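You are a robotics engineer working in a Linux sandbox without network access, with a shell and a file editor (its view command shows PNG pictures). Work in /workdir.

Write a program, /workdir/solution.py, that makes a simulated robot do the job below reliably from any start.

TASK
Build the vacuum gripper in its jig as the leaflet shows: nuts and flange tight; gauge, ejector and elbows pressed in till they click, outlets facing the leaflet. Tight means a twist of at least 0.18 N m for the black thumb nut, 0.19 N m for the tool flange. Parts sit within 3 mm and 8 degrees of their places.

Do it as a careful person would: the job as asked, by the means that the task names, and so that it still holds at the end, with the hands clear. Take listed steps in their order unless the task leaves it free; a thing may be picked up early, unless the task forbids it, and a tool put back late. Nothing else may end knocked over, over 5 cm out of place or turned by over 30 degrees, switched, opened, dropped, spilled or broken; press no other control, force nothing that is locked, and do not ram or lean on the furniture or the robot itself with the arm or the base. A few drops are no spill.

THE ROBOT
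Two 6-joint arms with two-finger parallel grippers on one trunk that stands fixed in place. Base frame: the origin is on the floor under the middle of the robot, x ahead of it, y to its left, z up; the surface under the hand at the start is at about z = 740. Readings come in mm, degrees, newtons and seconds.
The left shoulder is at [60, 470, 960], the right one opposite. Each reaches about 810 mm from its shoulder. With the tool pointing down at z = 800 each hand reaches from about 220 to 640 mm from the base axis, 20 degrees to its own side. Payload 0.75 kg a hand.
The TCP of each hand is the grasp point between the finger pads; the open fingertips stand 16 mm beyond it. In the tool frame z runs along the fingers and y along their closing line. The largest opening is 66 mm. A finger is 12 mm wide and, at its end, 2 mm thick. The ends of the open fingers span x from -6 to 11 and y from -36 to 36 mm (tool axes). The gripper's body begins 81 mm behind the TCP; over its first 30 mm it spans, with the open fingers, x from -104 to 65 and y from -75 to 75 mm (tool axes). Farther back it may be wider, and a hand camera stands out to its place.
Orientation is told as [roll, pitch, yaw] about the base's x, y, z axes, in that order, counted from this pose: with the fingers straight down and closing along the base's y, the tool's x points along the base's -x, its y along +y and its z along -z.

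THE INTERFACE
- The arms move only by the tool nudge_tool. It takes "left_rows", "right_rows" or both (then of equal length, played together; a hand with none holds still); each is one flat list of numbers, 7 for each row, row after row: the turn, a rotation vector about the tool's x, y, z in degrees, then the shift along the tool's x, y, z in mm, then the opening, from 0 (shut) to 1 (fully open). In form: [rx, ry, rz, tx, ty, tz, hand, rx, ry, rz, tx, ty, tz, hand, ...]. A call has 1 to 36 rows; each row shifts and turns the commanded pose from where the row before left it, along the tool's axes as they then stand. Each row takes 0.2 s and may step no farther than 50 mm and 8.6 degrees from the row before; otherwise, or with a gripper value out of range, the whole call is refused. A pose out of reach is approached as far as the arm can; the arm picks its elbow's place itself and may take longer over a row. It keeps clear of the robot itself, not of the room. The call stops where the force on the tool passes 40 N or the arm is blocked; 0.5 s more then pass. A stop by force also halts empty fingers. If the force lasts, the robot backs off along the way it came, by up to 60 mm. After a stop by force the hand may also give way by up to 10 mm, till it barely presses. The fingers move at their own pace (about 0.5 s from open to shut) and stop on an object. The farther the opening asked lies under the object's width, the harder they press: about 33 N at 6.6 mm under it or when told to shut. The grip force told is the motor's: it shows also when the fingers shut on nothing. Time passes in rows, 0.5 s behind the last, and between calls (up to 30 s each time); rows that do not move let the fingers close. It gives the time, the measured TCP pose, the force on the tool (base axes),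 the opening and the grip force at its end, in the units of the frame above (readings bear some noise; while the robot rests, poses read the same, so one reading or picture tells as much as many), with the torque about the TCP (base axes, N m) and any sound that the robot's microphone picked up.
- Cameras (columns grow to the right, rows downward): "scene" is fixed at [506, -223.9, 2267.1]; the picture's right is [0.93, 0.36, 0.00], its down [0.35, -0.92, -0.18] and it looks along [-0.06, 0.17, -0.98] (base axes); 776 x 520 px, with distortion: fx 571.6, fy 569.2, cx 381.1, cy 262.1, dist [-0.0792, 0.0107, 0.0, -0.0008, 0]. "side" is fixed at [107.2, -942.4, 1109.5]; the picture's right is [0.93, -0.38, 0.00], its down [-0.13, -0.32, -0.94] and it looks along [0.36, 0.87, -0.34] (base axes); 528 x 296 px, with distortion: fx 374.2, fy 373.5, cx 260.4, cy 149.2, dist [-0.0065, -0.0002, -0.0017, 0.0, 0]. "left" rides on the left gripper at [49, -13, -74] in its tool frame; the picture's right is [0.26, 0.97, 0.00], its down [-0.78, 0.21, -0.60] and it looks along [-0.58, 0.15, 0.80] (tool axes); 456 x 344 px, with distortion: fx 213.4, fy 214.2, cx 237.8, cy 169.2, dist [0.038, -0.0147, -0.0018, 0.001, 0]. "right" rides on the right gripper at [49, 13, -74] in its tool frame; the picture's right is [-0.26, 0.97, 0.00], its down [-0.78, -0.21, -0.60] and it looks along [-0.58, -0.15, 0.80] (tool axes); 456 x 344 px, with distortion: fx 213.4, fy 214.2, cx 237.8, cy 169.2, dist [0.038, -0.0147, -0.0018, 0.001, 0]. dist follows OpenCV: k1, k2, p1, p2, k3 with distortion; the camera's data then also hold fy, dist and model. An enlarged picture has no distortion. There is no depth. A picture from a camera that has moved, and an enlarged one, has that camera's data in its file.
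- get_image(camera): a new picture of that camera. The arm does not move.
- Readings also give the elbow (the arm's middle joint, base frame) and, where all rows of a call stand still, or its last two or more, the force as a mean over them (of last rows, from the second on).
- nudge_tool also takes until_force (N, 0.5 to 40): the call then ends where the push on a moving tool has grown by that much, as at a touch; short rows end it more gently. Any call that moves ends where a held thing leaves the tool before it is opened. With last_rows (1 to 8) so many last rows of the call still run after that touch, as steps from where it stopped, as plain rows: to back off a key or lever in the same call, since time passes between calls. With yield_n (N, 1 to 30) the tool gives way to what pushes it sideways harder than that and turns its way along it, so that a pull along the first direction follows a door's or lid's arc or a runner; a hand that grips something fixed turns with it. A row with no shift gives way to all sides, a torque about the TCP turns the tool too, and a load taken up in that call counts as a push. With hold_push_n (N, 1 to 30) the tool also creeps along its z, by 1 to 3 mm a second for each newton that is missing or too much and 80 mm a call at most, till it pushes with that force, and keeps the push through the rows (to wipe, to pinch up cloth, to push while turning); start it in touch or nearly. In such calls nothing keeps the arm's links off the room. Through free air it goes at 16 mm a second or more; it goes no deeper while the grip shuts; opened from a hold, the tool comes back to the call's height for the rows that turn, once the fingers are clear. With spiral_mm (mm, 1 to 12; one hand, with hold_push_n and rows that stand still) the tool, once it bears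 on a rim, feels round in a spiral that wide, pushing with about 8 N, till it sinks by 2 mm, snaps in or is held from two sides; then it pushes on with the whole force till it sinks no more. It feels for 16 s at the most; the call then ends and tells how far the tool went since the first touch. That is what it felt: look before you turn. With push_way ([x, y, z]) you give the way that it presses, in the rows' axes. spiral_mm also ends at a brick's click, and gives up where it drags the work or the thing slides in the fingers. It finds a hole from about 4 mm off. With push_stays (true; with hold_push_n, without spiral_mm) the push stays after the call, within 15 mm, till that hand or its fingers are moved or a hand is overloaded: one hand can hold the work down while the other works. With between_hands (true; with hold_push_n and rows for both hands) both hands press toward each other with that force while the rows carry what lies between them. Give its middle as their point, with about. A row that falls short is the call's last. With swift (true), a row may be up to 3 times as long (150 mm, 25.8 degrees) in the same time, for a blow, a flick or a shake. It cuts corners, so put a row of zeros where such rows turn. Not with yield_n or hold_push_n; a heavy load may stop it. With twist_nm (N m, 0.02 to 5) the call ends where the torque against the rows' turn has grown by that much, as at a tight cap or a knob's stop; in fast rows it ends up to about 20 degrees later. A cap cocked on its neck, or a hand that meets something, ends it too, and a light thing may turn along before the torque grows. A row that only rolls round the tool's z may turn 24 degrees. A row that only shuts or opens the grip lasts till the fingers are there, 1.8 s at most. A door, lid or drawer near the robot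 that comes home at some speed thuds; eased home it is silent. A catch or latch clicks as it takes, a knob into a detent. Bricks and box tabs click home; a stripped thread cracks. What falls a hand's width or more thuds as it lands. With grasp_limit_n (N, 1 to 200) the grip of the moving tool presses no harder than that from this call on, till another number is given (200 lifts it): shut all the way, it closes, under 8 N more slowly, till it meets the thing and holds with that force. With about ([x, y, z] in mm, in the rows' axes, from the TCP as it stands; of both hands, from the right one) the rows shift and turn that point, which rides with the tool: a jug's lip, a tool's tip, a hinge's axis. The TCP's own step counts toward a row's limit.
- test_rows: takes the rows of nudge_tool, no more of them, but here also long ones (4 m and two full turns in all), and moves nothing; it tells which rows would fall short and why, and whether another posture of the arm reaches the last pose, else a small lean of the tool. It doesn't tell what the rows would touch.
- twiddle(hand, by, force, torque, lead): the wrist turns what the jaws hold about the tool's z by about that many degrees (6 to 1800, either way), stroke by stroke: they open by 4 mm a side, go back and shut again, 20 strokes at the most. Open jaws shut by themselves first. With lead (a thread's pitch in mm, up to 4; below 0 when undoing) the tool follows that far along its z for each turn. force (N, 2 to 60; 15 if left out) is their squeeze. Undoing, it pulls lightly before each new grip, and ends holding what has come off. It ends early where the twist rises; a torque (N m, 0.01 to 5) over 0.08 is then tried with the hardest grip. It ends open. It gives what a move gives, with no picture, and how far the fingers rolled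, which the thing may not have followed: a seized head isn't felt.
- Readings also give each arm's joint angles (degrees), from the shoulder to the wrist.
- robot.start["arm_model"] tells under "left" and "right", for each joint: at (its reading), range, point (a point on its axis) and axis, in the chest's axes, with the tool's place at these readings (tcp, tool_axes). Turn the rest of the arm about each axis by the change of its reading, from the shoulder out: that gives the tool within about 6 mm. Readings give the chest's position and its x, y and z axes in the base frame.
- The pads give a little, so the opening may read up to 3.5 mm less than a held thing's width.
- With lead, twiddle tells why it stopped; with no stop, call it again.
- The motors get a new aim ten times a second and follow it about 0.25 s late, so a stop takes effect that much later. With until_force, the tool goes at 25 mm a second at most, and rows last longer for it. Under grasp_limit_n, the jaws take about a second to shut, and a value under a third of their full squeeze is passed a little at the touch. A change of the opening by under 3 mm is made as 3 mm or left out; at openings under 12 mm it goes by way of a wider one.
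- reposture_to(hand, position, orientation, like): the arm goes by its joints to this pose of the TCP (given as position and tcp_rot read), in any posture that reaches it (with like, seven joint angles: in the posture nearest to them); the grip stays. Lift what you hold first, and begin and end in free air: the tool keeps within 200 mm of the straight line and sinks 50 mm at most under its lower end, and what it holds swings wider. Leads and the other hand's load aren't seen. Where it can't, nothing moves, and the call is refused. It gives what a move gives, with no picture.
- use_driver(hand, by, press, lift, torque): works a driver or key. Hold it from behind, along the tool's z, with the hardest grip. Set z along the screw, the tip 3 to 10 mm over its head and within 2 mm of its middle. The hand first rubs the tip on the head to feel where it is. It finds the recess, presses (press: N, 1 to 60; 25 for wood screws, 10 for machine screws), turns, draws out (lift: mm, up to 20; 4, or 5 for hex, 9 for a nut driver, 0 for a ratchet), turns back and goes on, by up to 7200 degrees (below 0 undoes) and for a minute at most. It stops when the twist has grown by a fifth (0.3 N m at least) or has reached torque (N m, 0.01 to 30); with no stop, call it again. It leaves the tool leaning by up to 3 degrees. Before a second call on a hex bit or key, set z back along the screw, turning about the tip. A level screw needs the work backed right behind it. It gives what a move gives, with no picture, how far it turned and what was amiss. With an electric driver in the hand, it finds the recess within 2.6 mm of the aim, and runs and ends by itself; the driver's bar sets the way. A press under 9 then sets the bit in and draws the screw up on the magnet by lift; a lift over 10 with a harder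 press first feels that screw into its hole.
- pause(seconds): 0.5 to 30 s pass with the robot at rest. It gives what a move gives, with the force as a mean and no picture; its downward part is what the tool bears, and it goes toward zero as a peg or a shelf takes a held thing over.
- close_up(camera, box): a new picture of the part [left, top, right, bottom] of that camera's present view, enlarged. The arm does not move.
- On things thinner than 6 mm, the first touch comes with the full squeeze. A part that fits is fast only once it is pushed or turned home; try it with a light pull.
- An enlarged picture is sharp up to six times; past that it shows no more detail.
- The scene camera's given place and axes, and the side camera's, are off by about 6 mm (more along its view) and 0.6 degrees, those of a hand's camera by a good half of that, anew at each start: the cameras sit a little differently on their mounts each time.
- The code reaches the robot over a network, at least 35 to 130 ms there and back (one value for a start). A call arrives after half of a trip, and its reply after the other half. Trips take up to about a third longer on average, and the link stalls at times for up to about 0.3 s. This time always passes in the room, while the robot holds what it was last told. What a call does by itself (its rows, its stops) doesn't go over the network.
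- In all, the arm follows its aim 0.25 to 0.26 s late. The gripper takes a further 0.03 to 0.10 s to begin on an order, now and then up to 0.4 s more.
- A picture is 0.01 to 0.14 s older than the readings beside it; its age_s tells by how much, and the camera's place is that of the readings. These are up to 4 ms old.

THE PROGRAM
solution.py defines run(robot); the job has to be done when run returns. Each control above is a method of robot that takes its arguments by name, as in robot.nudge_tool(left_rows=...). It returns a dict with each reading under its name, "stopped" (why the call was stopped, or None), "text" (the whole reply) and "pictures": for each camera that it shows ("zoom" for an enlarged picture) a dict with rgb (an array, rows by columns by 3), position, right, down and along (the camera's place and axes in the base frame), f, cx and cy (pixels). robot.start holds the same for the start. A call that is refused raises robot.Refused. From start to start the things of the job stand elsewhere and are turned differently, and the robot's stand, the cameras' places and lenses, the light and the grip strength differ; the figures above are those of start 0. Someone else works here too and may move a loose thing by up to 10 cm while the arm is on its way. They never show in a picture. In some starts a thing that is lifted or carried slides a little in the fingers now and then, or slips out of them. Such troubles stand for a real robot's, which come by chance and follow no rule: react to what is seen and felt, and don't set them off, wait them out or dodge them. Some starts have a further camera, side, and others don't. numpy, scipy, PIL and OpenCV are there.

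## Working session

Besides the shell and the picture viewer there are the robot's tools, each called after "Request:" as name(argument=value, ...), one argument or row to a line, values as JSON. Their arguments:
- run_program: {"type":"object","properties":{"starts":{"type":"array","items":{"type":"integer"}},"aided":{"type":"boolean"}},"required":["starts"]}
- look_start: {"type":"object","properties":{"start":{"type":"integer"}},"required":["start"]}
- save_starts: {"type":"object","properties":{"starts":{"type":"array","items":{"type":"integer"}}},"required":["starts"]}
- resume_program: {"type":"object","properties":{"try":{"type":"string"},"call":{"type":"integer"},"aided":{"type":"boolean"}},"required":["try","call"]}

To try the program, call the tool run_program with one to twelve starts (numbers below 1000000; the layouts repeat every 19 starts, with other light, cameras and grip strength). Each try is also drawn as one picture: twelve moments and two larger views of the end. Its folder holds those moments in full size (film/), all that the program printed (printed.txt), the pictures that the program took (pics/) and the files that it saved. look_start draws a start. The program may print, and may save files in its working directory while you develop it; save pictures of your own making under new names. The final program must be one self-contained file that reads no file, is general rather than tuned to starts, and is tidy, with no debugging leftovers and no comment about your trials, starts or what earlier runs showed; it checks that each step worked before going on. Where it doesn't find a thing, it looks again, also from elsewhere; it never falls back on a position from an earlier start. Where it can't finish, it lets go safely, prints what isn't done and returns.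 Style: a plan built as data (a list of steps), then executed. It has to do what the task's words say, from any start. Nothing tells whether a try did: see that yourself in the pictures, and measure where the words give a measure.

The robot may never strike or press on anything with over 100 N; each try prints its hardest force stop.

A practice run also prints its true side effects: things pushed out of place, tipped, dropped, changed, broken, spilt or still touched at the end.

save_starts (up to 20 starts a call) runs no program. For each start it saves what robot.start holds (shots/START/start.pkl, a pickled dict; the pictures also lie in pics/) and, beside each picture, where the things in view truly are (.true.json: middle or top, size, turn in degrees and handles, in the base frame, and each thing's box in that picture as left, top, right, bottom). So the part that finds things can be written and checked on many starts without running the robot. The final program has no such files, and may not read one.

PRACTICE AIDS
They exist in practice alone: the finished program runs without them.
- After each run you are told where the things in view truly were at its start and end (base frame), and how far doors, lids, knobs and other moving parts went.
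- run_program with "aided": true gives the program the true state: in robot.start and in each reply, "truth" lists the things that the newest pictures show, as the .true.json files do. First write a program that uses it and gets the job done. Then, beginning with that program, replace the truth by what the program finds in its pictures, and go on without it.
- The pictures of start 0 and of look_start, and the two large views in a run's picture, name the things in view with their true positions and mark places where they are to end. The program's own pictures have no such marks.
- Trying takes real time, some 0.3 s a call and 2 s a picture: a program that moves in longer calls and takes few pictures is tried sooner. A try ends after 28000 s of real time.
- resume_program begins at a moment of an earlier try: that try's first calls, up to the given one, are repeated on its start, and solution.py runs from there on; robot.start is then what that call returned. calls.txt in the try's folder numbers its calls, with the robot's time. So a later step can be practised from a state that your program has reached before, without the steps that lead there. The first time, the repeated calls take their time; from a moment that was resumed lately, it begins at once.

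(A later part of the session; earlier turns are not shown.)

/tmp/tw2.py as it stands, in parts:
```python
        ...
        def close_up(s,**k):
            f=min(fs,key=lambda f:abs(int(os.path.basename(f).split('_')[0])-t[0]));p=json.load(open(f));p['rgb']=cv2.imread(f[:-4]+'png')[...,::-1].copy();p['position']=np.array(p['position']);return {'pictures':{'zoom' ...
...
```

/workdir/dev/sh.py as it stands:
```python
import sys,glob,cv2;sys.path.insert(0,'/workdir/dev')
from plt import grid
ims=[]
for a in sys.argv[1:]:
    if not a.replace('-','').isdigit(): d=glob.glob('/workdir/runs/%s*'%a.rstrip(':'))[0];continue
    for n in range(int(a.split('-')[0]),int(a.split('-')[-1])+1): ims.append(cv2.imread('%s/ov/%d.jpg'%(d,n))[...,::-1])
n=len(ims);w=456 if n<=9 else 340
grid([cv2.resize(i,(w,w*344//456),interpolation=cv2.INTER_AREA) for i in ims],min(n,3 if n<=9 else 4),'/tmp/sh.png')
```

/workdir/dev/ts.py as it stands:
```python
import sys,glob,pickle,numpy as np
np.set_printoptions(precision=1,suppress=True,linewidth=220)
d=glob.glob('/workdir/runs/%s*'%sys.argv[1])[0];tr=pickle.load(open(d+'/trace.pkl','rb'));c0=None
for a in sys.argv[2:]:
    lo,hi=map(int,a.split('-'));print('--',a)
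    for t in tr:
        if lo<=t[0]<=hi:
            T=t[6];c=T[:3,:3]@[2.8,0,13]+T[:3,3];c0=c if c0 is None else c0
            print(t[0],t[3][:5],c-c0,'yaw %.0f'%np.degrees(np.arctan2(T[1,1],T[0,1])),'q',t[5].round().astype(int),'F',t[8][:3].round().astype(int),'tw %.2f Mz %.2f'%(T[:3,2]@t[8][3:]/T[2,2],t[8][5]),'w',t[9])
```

View /workdir/runs/041_start140/film.png

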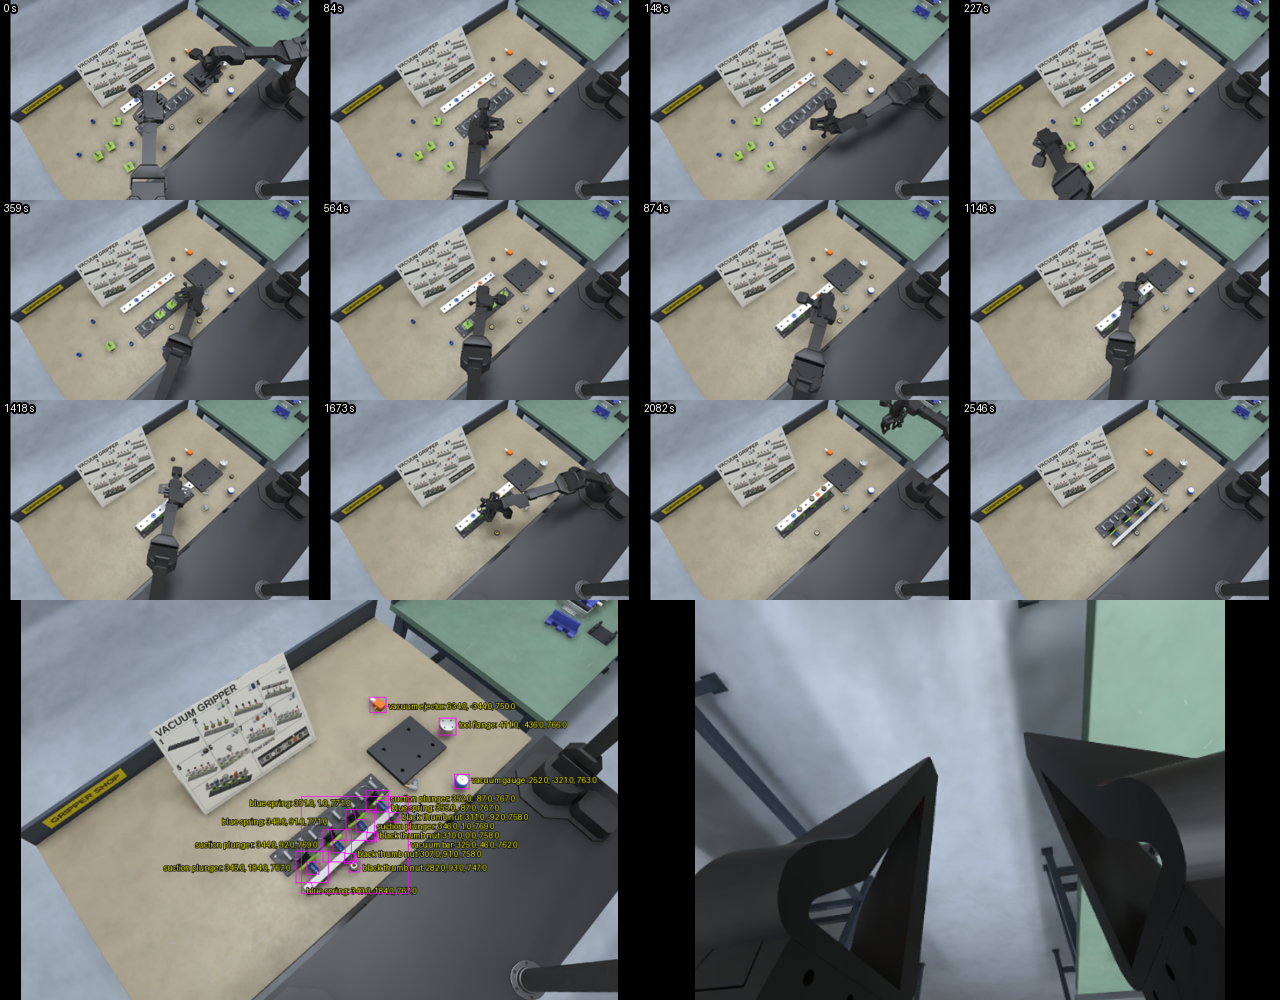

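```bash
cd /workdir; sed -n 80,200p runs/041_start140/out.txt | cut -c1-220; python3 dev/ts.py 041_start140 940-970; python3 dev/sh.py 041_start140: 0-5
```

```text
    #38 examine nut 0.83 n232 [ -0.3  -1.4 -10.9  -0.7   1.8   0. ]
  survey c1374 jig(433,48) nut(434,-87) hol(460,-297) lea(784,93) gau(267,-323) fla(426,-438) eje(650,-346/89) elb(294,-135/89) elb(363,-215/90) nut(295,90)
STEP 16 tighten the nut at -135 mm  call 1374 t 2062 real 1639 cpu 44
    #39 locate work 0.23 n101 [ 2.8 -1.4  1.3 -0.3  0.   1.3]
!!! tighten the nut at -135 mm: the work does not stand in the jig ['perform', 'tighten', 'locate'] call 1377
  survey c1395 jig(433,48) hol(460,-297) lea(784,93) gau(267,-324) fla(426,-438) eje(650,-346/89) elb(294,-135/89) elb(363,-215/90) nut(294,90)
    #40 locate work 0.22 n101 [ 3.5 -1.3  0.1 -0.1  0.2  1.2]
!!! tighten the nut at -135 mm: the work does not stand in the jig ['perform', 'tighten', 'locate'] call 1398
  survey c1416 jig(433,48) hol(460,-297) lea(784,93) gau(267,-324) eje(650,-346/89) fla(426,-438) elb(294,-135/89) elb(363,-215/90) nut(294,90)
    #41 locate work 0.31 n95 [ 2.6 -0.7  4.3  0.6  0.8  1.3]
    screw right 0 305.0 togo 939 free 0.13 237:0.19 68:0.14 237:0.18 67:0.13 237:0.10 67:0.14 237:0.11 67:0.11
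!!! tighten the nut at -135 mm: the fingers do not hold what they are to turn ['run', 'take_hold', 'check_grip'] call 1465
  survey c1485 jig(433,48) hol(460,-297) lea(783,93) eje(650,-346/89) elb(294,-135/89) fla(426,-438) elb(363,-215/90) nut(294,90)
    #42 locate work 0.00 n0 [0. 0. 0. 0. 0. 0.]
    screw right 0 305.0 togo 939 free 0.12 
!!! tighten the nut at -135 mm: the fingers do not hold what they are to turn ['run', 'take_hold', 'check_grip'] call 1497
  survey c1517 jig(433,48) hol(460,-297) lea(783,93) eje(650,-346/89) elb(294,-135/90) fla(426,-438) elb(363,-215/90) nut(294,90)
    #43 locate work 0.00 n0 [0. 0. 0. 0. 0. 0.]
    screw right 0 305.0 togo 939 free 0.12 
!!! tighten the nut at -135 mm: the fingers do not hold what they are to turn ['run', 'take_hold', 'check_grip'] call 1527
  survey c1547 jig(433,48) hol(460,-297) lea(783,93) eje(650,-346/89) elb(294,-135/89) fla(426,-438) elb(363,-215/90) nut(294,90)
    #44 locate work 0.00 n0 [0. 0. 0. 0. 0. 0.]
    screw right 0 305.0 togo 939 free 0.12 
!!! tighten the nut at -135 mm: the fingers do not hold what they are to turn ['run', 'take_hold', 'check_grip'] call 1559
  survey c1579 jig(433,48) hol(460,-297) lea(783,93) fla(426,-438) eje(650,-346/89) elb(294,-135/89) elb(363,-215/90) nut(294,90)
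    #45 locate work 0.05 n94 [-0.7 -0.2  0.8  0.   0.1 -0.1]
!!! tighten the nut at -135 mm: the work does not stand in the jig ['perform', 'tighten', 'locate'] call 1582
  survey c1600 jig(433,48) hol(460,-297) lea(783,93) eje(650,-346/89) elb(294,-135/89) fla(426,-438) elb(363,-215/90) nut(294,90)
    #46 locate work 0.05 n96 [-0.3  0.3  0.7  0.3 -0.  -0.7]
!!! tighten the nut at -135 mm: the work does not stand in the jig ['perform', 'tighten', 'locate'] call 1603
!!! Not done: tighten the nut at -135 mm; place the nut at +135 mm; tighten the nut at +135 mm; place the flange at +0 mm; tighten the flange at +0 mm; place the gauge at +90 mm; press the gauge at +90 mm; place the ejec
STEP 29 stand back  call 1603 t 2538 real 2246 cpu 182
END call 1605 t 2546 real 2251
-- 940-970
940 move [0. 0. 0.] yaw 40 q [-52  51  48   0  68   0] F [ 1 -1  2] tw -0.11 Mz -0.10 w 39.7
942 move [  7.9  -4.6 -39.8] yaw 40 q [-52  56  47   0  65   0] F [-8  9  1] tw 0.10 Mz 0.08 w 39.7
943 settl [  9.8  -6.3 -41.3] yaw 40 q [-52  56  46   0  65   0] F [-9 10 -1] tw 0.07 Mz 0.07 w 39.7
944 swing [  8.8  -6.2 -45.7] yaw 23 q [-51  57  47  -5  65  20] F [-9 10  0] tw 0.07 Mz 0.08 w 39.7
945 lower [  8.8  -6.4 -49.2] yaw 22 q [-51  57  47  -5  65  20] F [-9  9  1] tw 0.01 Mz 0.02 w 39.7
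946 lower [  9.2  -6.7 -50.2] yaw 22 q [-51  57  47  -5  65  20] F [-7  8  2] tw 0.07 Mz 0.07 w 39.7
947 grip [ 10.5  -7.3 -50. ] yaw 22 q [-51  57  46  -5  64  20] F [-2  2  2] tw 0.08 Mz 0.04 w 26.7
948 swing [  7.6  -5.5 -52.4] yaw 51 q [-53  57  47   3  64 -13] F [-5  6 10] tw -0.53 Mz -0.56 w 26.4
949 relea [  7.5  -5.7 -52.2] yaw 51 q [-53  57  47   4  64 -13] F [-1  2 -1] tw -0.11 Mz -0.13 w 26.4
950 grip [  7.5  -5.7 -52.1] yaw 51 q [-53  57  47   3  64 -13] F [ 0  0 -1] tw 0.00 Mz 0.01 w 39.4
951 move [  3.3  -2.1 -27.3] yaw 51 q [-53  55  47   3  67 -13] F [ 2 -1 -3] tw 0.06 Mz 0.07 w 39.4
952 move [ 1.5  2.6 -2.3] yaw 40 q [-52  51  48   0  68   0] F [  8 -11  -1] tw 0.06 Mz 0.07 w 39.4
954 move [ 0.3  2.3 -3.7] yaw 40 q [-52  51  49   0  67   0] F [-2  2  0] tw -0.04 Mz -0.03 w 39.4
956 move [  9.7  -5.7 -38.6] yaw 39 q [-52  56  46  -1  66   1] F [-8  9  0] tw 0.07 Mz 0.08 w 39.4
957 settl [ 11.   -6.3 -40.1] yaw 39 q [-52  56  46  -1  65   1] F [-6  7  1] tw 0.05 Mz 0.06 w 39.4
958 swing [ 10.9  -6.9 -47.9] yaw 115 q [-56  67  27  11  84 -79] F [-6 10  0] tw -0.06 Mz -0.07 w 39.4
959 lower [ 10.3  -7.7 -49.7] yaw 115 q [-56  67  27  11  83 -80] F [ 2 -2  1] tw -0.05 Mz -0.04 w 39.4
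960 lower [  9.8  -6.7 -52.9] yaw 115 q [-56  67  28  11  83 -79] F [ 3 -3  2] tw -0.06 Mz -0.04 w 39.4
961 grip [  9.5  -6.4 -53.8] yaw 115 q [-56  67  28  11  83 -80] F [  8 -10   5] tw -0.11 Mz -0.06 w 26.7
962 swing [  9.5  -5.8 -54.4] yaw 96 q [-55  62  38   9  74 -61] F [-9 12 -3] tw 0.05 Mz 0.01 w 26.4
963 swing [ 10.4  -6.3 -54.4] yaw 95 q [-55  62  38   9  74 -60] F [  7 -10   0] tw 0.63 Mz 0.64 w 26.4
964 relea [ 10.3  -5.7 -54. ] yaw 95 q [-55  62  38   9  74 -60] F [-10  13  -6] tw 0.07 Mz 0.04 w 26.4
965 grip [ 11.3  -7.1 -53.1] yaw 95 q [-55  62  38   9  74 -60] F [-1  3 -2] tw -0.06 Mz -0.05 w 39.4
966 move [  6.   -9.1 -23.6] yaw 95 q [-55  60  36   9  77 -60] F [ 1 -2 -4] tw 0.04 Mz 0.03 w 39.4
967 move [ 0.4  1.  -1.8] yaw 40 q [-52  51  48   0  68  -1] F [  8 -12  -1] tw 0.02 Mz 0.04 w 39.4
```

View /tmp/sh.png

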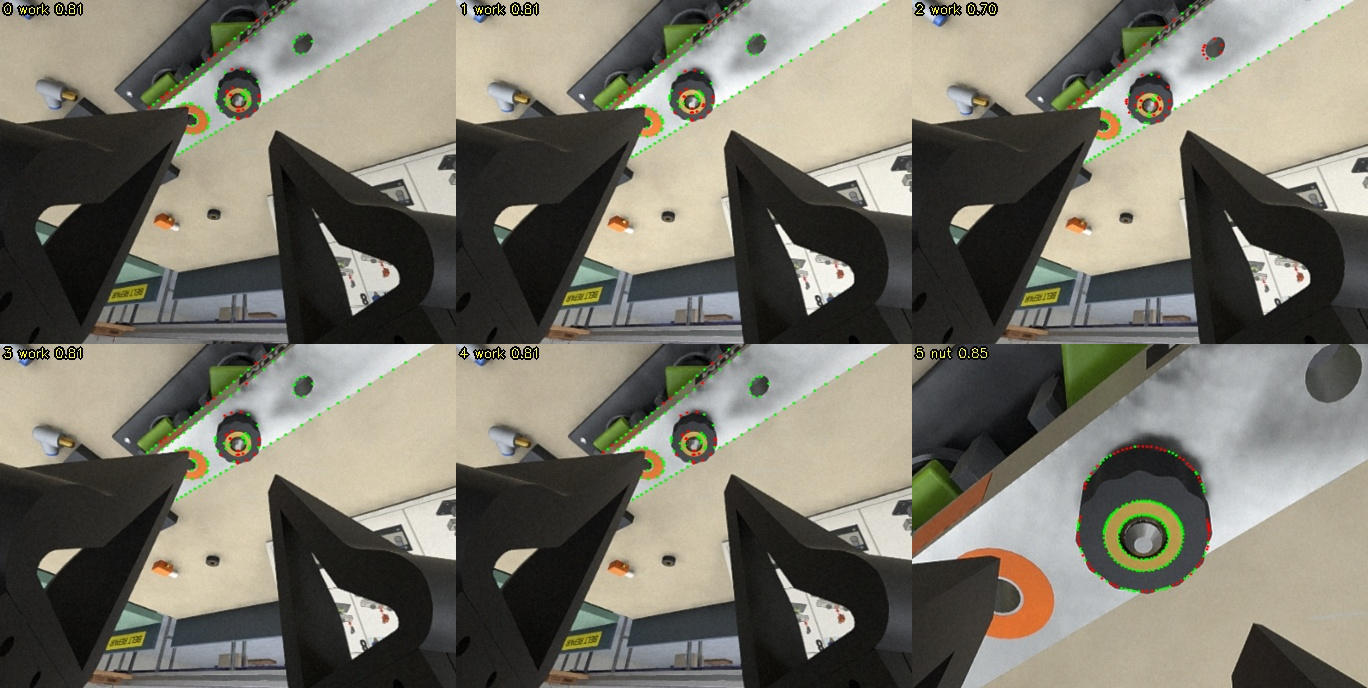

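```bash
cd /workdir; cat src/b_shapes.py; cp solution.py /tmp/stub_batch.py; cat > solution.py <<'E'
import numpy as np, cv2
def show(r):
    for t in r.get('truth',[]):
        if any(k in str(t) for k in ('plunger','bar','nut')): print({k:v for k,v in t.items() if k not in('box','boxes')})
def run(robot):
    r=robot.get_image(camera='scene'); show(r)
    try:
        r=robot.get_image(camera='side'); 
        r=robot.close_up(camera='side',box=[150,80,400,240]); cv2.imwrite('side.png',r['pictures']['zoom']['rgb'][...,::-1])
    except Exception as e: print(e)
E
```

```text
# ---------------------------------------------------------------------------- shapes

BEIGE = (180, 168, 146)
BLACK, DARK, GREY, LIGHT, WHITE = (35, 35, 35), (80, 80, 83), (150, 152, 156), (220, 220, 218), (240, 242, 248)
METAL = (225, 225, 222)
GREEN, BLUE, ORANGE, BRASS = (150, 200, 70), (55, 95, 190), (250, 130, 58), (205, 160, 75)
NAVY, BROWN = (20, 35, 90), (70, 50, 15)


class Solid:
    """A convex body. Its steep faces look darker; those of bare metal mirror the bench."""

    def __init__(self, corners, colour):
        self.corners, self.colour = np.array(corners, float), colour
        self.top, self.side = np.array(colour, float), 0.72 * np.array(BEIGE if colour == METAL else colour)
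        hull = ConvexHull(self.corners)
        planes = np.unique(hull.equations.round(5) + 0.0, axis=0)
        self.normals, self.offsets = planes[:, :3], -planes[:, 3]
        self.edge_ends, self.edge_normals = [], []
        for face, neighbours in enumerate(hull.neighbors):
            for k, other in enumerate(neighbours):
                normals = hull.equations[[face, other], :3]
                if other > face and normals[0] @ normals[1] < 0.9999:
                    self.edge_ends.append(self.corners[np.delete(hull.simplices[face], k)])
                    self.edge_normals.append(normals)

    def moved(self, T):
        return Solid(carry(T, self.corners), self.colour)


def box(xs, ys, zs, colour):
    return Solid(list(itertools.product(xs, ys, zs)), colour)


def drum(diameter, zs, colour, at=(0, 0), top=None, sides=24):
    """An upright cylinder, or a cone if it has another diameter at the top."""
    angles = np.arange(sides) * 2 * np.pi / sides
    ring = np.c_[np.cos(angles), np.sin(angles)] / (1 + np.cos(np.pi / sides))
    ends = zip((diameter, top or diameter), zs)
    return Solid(np.vstack([np.c_[ring * size + at, np.full(sides, z)] for size, z in ends]), colour)


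def spot(diameter, z, colour, at=(0, 0)):
    """A hole or a round mark on a level face."""
    return drum(diameter, (z - 0.05, z + 0.05), colour, at)


class Shape:
    """A rigid group of solids."""

    def __init__(self, *solids):
        self.solids = solids
        self.bodies = [s for s in solids if np.ptp(s.corners, axis=0).min() > 0.2]
        self.centres = np.array([s.corners.mean(0) for s in solids])
        self.radii = np.array([norm(s.corners - c).max() for s, c in zip(solids, self.centres)])
        self.corners = np.vstack([s.corners for s in solids])
        self.middle = (self.corners.min(0) + self.corners.max(0)) / 2
        self.radius = norm(self.corners - self.middle).max()
        self.edge_ends = np.vstack([s.edge_ends for s in solids])
        self.edge_normals = np.vstack([s.edge_normals for s in solids])
        self.edge_sharp = self.edge_normals.prod(1).sum(1) < 0.8
        dots = np.vstack([np.linspace(a, b, int(norm(b - a) / 8) + 2) for a, b in self.edge_ends])
        self.skin = dots[np.unique(np.round(dots / 8), axis=0, return_index=True)[1]]


@dataclass(eq=False)
class Thing:
    kind: str
    shape: Shape
    T: np.ndarray

    @property
    def middle(self):
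        return carry(self.T, self.shape.middle)

    def at(self, T):
        return Thing(self.kind, self.shape, T)


NESTS = (135, 45, -45, -135)


def jig_shape():
    solids = [box((-40, 40), (-200, 200), (0, 8), DARK)]
    solids += [spot(9, 8.6, LIGHT, at) for at in itertools.product((-27, 27), (-186, 186))]
    for y in NESTS:
        solids += [drum(50.2, (8, 13.4), GREY, (0, y)), spot(43, 13.4, DARK, (0, y))]
        profile = ((22.5, 8), (31.5, 8), (31.5, 35), (25.5, 35), (22.5, 32))
        solids += [Solid([(x, y + side * u, z) for x in (-15.6, 15.6) for u, z in profile], GREY) for side in (-1, 1)]
    return Shape(*solids)


def bar_shape():
    solids = [box((-20, 20), (-195, 195), (0, 20), METAL), spot(28, 20, BLUE, (0, 90)), spot(28, 20, ORANGE, (0, -90))]
    solids += [spot(11 if y in NESTS else 10.3, 20.05, BLACK, (0, y)) for y in (*NESTS, 177, 90, 0, -90, -177)]
    return Shape(*solids)


def stem(colour):
    return drum(7, (0, 2), colour, top=9.8), drum(9.8, (2, 12), colour)


def outlet(diameter, xs, z, colour):
    return drum(diameter, xs, colour).moved(shift(z=z) @ turn('y', 90))


SHAPES = {
    'jig': jig_shape(),
    'bar': bar_shape(),
    'holder': Shape(box((-80, 80), (-100, 100), (0, 16), DARK)),
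    'leaflet': Shape(Solid([(x, y, z) for y in (-211, 211) for x, z in ((0, 0), (150, 262), (185, 0))], LIGHT)),
    'plunger': Shape(drum(42, (0, 8), BLACK, top=26), drum(22, (8, 20), BLACK), box((-21.8, 21.8), (-21.8, 21.8), (20.4, 27.5), GREEN),
                     drum(9.8, (27.5, 92), GREY), drum(9.8, (92, 97), GREY, top=4.4)),
    'spring': Shape(drum(20.6, (1, 29.5), BLUE), spot(11.5, 29.5, NAVY)),
    'nut': Shape(drum(16.4, (0, 2), BRASS), drum(27.2, (2, 14), BLACK), spot(16.4, 14, BRASS),
                 spot(10.4, 14.05, BROWN), spot(10.4, 0, BROWN)),
    'flange': Shape(*stem(GREY), drum(26, (12, 40), METAL), drum(49.4, (40, 52), METAL)),
    'gauge': Shape(*stem(BRASS), drum(17, (12, 26), BRASS), drum(39.5, (26.5, 45.7), BLUE), spot(34, 45.7, WHITE)),
    'ejector': Shape(*stem(BRASS), box((-17.8, 17.8), (-9.8, 9.8), (12.2, 39.8), ORANGE), outlet(14, (17.8, 39.8), 28, WHITE)),
    'elbow': Shape(*stem(BRASS), drum(17.8, (12, 35), GREY), drum(17.8, (35, 38), GREY, top=12),
                   outlet(14.8, (0, 22), 29, GREY), outlet(12.4, (22, 25.8), 29, BLUE)),
}


def resting(kind, *angles, axis='x'):
    """The poses of a part that rests on the bench, with its middle over the origin, tipped by these angles."""
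    shape, tipped = SHAPES[kind], [turn(axis, angle) for angle in angles]
    return [shift(*-carry(T, shape.middle)[:2], -carry(T, shape.corners)[:, 2].min()) @ T for T in tipped]


# How many of each part there are, how many turns about its axis leave it alike and how it can rest.
COUNTS = {'plunger': 4, 'spring': 4, 'nut': 4, 'flange': 1, 'gauge': 1, 'ejector': 1, 'elbow': 2, 'bar': 1}
FOLDS = {'plunger': 4, 'spring': 24, 'nut': 24, 'flange': 24, 'gauge': 24, 'ejector': 1, 'elbow': 1, 'bar': 1}
RESTS = {'plunger': resting('plunger', 0, 90, 105), 'spring': resting('spring', 0, 90), 'nut': resting('nut', 0, 90, 180),
         'flange': resting('flange', 0, 62, 180), 'gauge': resting('gauge', 0, 90, 60, 180),
         'ejector': resting('ejector', 90, -90, 180) + resting('ejector', -90, axis='y'),
         'elbow': resting('elbow', 90, -90), 'bar': resting('bar', 0)}
BODY = Thing('robot', Shape(box((-200, 175), (-640, 640), (0, 94), BLACK),
                            *(drum(180, (94, 260), BLACK, (60, y), sides=12) for y in (-470, 470))), np.eye(4))

# Sections of a finger in the hand's frame, from the tip back: z, least x, most x, inner y, outer y.
FINGER = np.array([(15.95, -1.94, 8.1, 0.0, 1.45), (-10.0, -10.9, 13.2, 2.45, 13.2), (-22.0, -15.5, 18.0, 3.4, 19.0),
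                   (-36.0, -26.0, 27.0, 4.5, 25.0), (-70.0, -22.0, 20.0, 7.0, 26.5)])
TIP = np.array([2.8, 0.0, 16.0])


@lru_cache(maxsize=64)
def finger_shape(width, first, last):
    pairs = zip(FINGER[first:last], FINGER[first + 1:])
    return Shape(*(Solid([(x, side * (width / 2 + y), s[0]) for s in pair for x in s[1:3] for y in s[3:]], BLACK)
                   for pair in pairs for side in (-1, 1)))


def fingers(hand, width, first=0, last=4):
    return Thing('fingers', finger_shape(round(width, 1), first, last), hand)


@lru_cache(maxsize=None)
def gripper_balls(width):
    """Balls (x, y, z, radius) in the hand's frame that fill the fingers and, with a margin, the gripper and the wrist."""
    balls, sections = [], FINGER[::-1]
    for z in (15, 11, 6, 0, -7, -15, -24, -35, -48, -60):
        low, high, inner, outer = (np.interp(z, sections[:, 0], sections[:, k]) for k in range(1, 5))
        radius = (outer - inner) / 2
        for x in np.linspace(low + radius, high - radius, 4):
            balls += [(x, side * (width / 2 + inner + radius), z, radius) for side in (-1, 1)]
    balls += [(x, y, -85, 20) for x in (-22, 10) for y in range(-63, 64, 18)]
    balls += [(50, y, -76, 20) for y in (-13, 13)]
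    balls += [(x, 0, z, 30) for x, z in ((-55, -122), (-80, -114), (-98, -105))]
    balls += [(-8, 0, z, 49) for z in (-125, -165, -205)]
    return np.array(balls, float)


def clearance(centres, radii, things, limit=60.0):
    """How far balls stay from the things at least, up to the limit."""
    least = limit
    for thing in things:
        near = norm(centres - thing.middle) - radii < thing.shape.radius + least
        if near.any():
            local = carry(inverse(thing.T), centres[near])
            for solid in thing.shape.bodies:
                least = min(least, ((local @ solid.normals.T - solid.offsets).max(1) - radii[near]).min())
    return least
```

Request:
resume_program(
  try="040_start140",
  call=939,
  aided=true,
)

```text
start 140: the program ran to its end; ended at 1417 s after 3 calls; force stops 0; side effects: none; picture: runs/042_start140/film.png
truly, at the start (base frame, mm): suction plunger middle [550.0, 300.0, 788.0], turned 47.0 degrees; blue spring middle [536.0, 568.0, 756.0], turned -165.0 degrees; suction plunger middle [461.0, 492.0, 788.0], turned 77.0 degrees; blue spring middle [265.0, 203.0, 756.0], turned -1.0 degrees; suction plunger middle [311.0, 404.0, 788.0], turned -102.0 degrees; blue spring middle [399.0, 320.0, 756.0], turned 12.0 degrees; suction plunger middle [460.0, 412.0, 788.0], turned 79.0 degrees; blue spring middle [641.0, 405.0, 756.0], turned 176.0 degrees; vacuum bar middle [578.0, 46.0, 750.0], turned -92.0 degrees; black thumb nut middle [326.0, 91.0, 747.0], turned -21.0 degrees; black thumb nut middle [246.0, -53.0, 747.0], turned 55.0 degrees; black thumb nut middle [316.0, -421.0, 747.0], turned 53.0 degrees; black thumb nut middle [658.0, -232.0, 747.0], turned 92.0 degrees; tool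 flange middle [411.0, -436.0, 766.0], turned -84.0 degrees; vacuum gauge middle [252.0, -321.0, 763.0], turned 42.0 degrees; vacuum ejector middle [634.0, -344.0, 750.0], turned -139.0 degrees
truly, at the end (base frame, mm): suction plunger middle [421.0, 95.0, 797.0], turned 89.0 degrees; blue spring middle [422.0, 4.0, 800.0], turned -114.0 degrees; suction plunger middle [422.0, 4.0, 804.0], turned -125.0 degrees; blue spring middle [422.0, 95.0, 792.0], turned -78.0 degrees; suction plunger middle [421.0, -86.0, 797.0], turned 90.0 degrees; blue spring middle [420.0, -86.0, 792.0], turned 169.0 degrees; suction plunger middle [421.0, 186.0, 797.0], turned 0.0 degrees; blue spring middle [422.0, 186.0, 792.0], turned -137.0 degrees; vacuum bar middle [422.0, 51.0, 824.0], turned -90.0 degrees; black thumb nut middle [369.0, 51.0, 754.0], turned -98.0 degrees; black thumb nut middle [423.0, 6.0, 843.0], turned 58.0 degrees; black thumb nut middle [316.0, -421.0, 747.0], turned 53.0 degrees; black thumb nut middle [658.0, -232.0, 747.0], turned 92.0 degrees; tool flange middle [411.0, -436.0, 766.0], turned -84.0 degrees; vacuum gauge middle [252.0, -321.0, 763.0], turned 42.0 degrees; vacuum ejector middle [634.0, -344.0, 750.0], turned -139.0 degrees
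{'name': 'suction plunger', 'centre': [421.0, 95.0, 797.0], 'size': [44.0, 44.0, 97.0], 'yaw': 89.0, 'tilt': 0, 'foot_top_z': [748.0, 845.0]}
{'name': 'suction plunger', 'centre': [422.0, 4.0, 804.0], 'size': [44.0, 44.0, 97.0], 'yaw': -125.0, 'tilt': 3, 'foot_top_z': [755.0, 854.0]}
{'name': 'suction plunger', 'centre': [421.0, -86.0, 797.0], 'size': [44.0, 44.0, 97.0], 'yaw': 90.0, 'tilt': 1, 'foot_top_z': [748.0, 846.0]}
{'name': 'suction plunger', 'centre': [421.0, 186.0, 797.0], 'size': [44.0, 44.0, 97.0], 'yaw': 0.0, 'tilt': 0, 'foot_top_z': [748.0, 845.0]}
{'name': 'vacuum bar', 'centre': [422.0, 51.0, 824.0], 'size': [390.0, 40.0, 20.0], 'yaw': -90.0, 'tilt': 3, 'foot_top_z': [807.0, 842.0]}
{'name': 'black thumb nut', 'centre': [369.0, 51.0, 754.0], 'size': [28.0, 28.0, 14.0], 'yaw': -98.0, 'tilt': 90, 'foot_top_z': [734.0, 774.0]}
{'name': 'black thumb nut', 'centre': [423.0, 6.0, 843.0], 'size': [28.0, 28.0, 14.0], 'yaw': 58.0, 'tilt': 3, 'foot_top_z': [835.0, 850.0]}
{'name': 'black thumb nut', 'centre': [316.0, -421.0, 747.0], 'size': [28.0, 28.0, 14.0], 'yaw': 53.0, 'tilt': 0, 'foot_top_z': [740.0, 754.0]}
{'name': 'black thumb nut', 'centre': [658.0, -232.0, 747.0], 'size': [28.0, 28.0, 14.0], 'yaw': 92.0, 'tilt': 0, 'foot_top_z': [740.0, 754.0]}
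```

Request:
resume_program(
  try="041_start140",
  call=952,
  aided=true,
)

```text
start 140: the program ran to its end; ended at 1434 s after 3 calls; force stops 0; side effects: none; picture: runs/043_start140/film.png
truly, at the start (base frame, mm): suction plunger middle [550.0, 300.0, 788.0], turned 47.0 degrees; blue spring middle [536.0, 568.0, 756.0], turned -165.0 degrees; suction plunger middle [461.0, 492.0, 788.0], turned 77.0 degrees; blue spring middle [265.0, 203.0, 756.0], turned -1.0 degrees; suction plunger middle [311.0, 404.0, 788.0], turned -102.0 degrees; blue spring middle [399.0, 320.0, 756.0], turned 12.0 degrees; suction plunger middle [460.0, 412.0, 788.0], turned 79.0 degrees; blue spring middle [641.0, 405.0, 756.0], turned 176.0 degrees; vacuum bar middle [578.0, 46.0, 750.0], turned -92.0 degrees; black thumb nut middle [326.0, 91.0, 747.0], turned -21.0 degrees; black thumb nut middle [246.0, -53.0, 747.0], turned 55.0 degrees; black thumb nut middle [316.0, -421.0, 747.0], turned 53.0 degrees; black thumb nut middle [658.0, -232.0, 747.0], turned 92.0 degrees; tool flange middle [411.0, -436.0, 766.0], turned -84.0 degrees; vacuum gauge middle [252.0, -321.0, 763.0], turned 42.0 degrees; vacuum ejector middle [634.0, -344.0, 750.0], turned -139.0 degrees
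truly, at the end (base frame, mm): suction plunger middle [421.0, 96.0, 797.0], turned 90.0 degrees; blue spring middle [422.0, 6.0, 800.0], turned -114.0 degrees; suction plunger middle [422.0, 6.0, 804.0], turned -124.0 degrees; blue spring middle [421.0, 96.0, 792.0], turned -78.0 degrees; suction plunger middle [421.0, -85.0, 797.0], turned 90.0 degrees; blue spring middle [422.0, -85.0, 793.0], turned 169.0 degrees; suction plunger middle [420.0, 187.0, 797.0], turned 0.0 degrees; blue spring middle [420.0, 187.0, 792.0], turned -137.0 degrees; vacuum bar middle [422.0, 53.0, 824.0], turned -90.0 degrees; black thumb nut middle [369.0, 51.0, 754.0], turned -98.0 degrees; black thumb nut middle [423.0, 8.0, 843.0], turned 59.0 degrees; black thumb nut middle [316.0, -421.0, 747.0], turned 53.0 degrees; black thumb nut middle [658.0, -232.0, 747.0], turned 92.0 degrees; tool flange middle [411.0, -436.0, 766.0], turned -84.0 degrees; vacuum gauge middle [252.0, -321.0, 763.0], turned 42.0 degrees; vacuum ejector middle [634.0, -344.0, 750.0], turned -139.0 degrees
{'name': 'suction plunger', 'centre': [421.0, 96.0, 797.0], 'size': [44.0, 44.0, 97.0], 'yaw': 90.0, 'tilt': 1, 'foot_top_z': [748.0, 846.0]}
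{'name': 'suction plunger', 'centre': [422.0, 6.0, 804.0], 'size': [44.0, 44.0, 97.0], 'yaw': -124.0, 'tilt': 3, 'foot_top_z': [755.0, 854.0]}
{'name': 'suction plunger', 'centre': [421.0, -85.0, 797.0], 'size': [44.0, 44.0, 97.0], 'yaw': 90.0, 'tilt': 2, 'foot_top_z': [748.0, 846.0]}
{'name': 'suction plunger', 'centre': [420.0, 187.0, 797.0], 'size': [44.0, 44.0, 97.0], 'yaw': 0.0, 'tilt': 1, 'foot_top_z': [748.0, 846.0]}
{'name': 'vacuum bar', 'centre': [422.0, 53.0, 824.0], 'size': [390.0, 40.0, 20.0], 'yaw': -90.0, 'tilt': 3, 'foot_top_z': [806.0, 842.0]}
{'name': 'black thumb nut', 'centre': [369.0, 51.0, 754.0], 'size': [28.0, 28.0, 14.0], 'yaw': -98.0, 'tilt': 90, 'foot_top_z': [734.0, 774.0]}
{'name': 'black thumb nut', 'centre': [423.0, 8.0, 843.0], 'size': [28.0, 28.0, 14.0], 'yaw': 59.0, 'tilt': 3, 'foot_top_z': [835.0, 850.0]}
{'name': 'black thumb nut', 'centre': [316.0, -421.0, 747.0], 'size': [28.0, 28.0, 14.0], 'yaw': 53.0, 'tilt': 0, 'foot_top_z': [740.0, 754.0]}
{'name': 'black thumb nut', 'centre': [658.0, -232.0, 747.0], 'size': [28.0, 28.0, 14.0], 'yaw': 92.0, 'tilt': 0, 'foot_top_z': [740.0, 754.0]}
```

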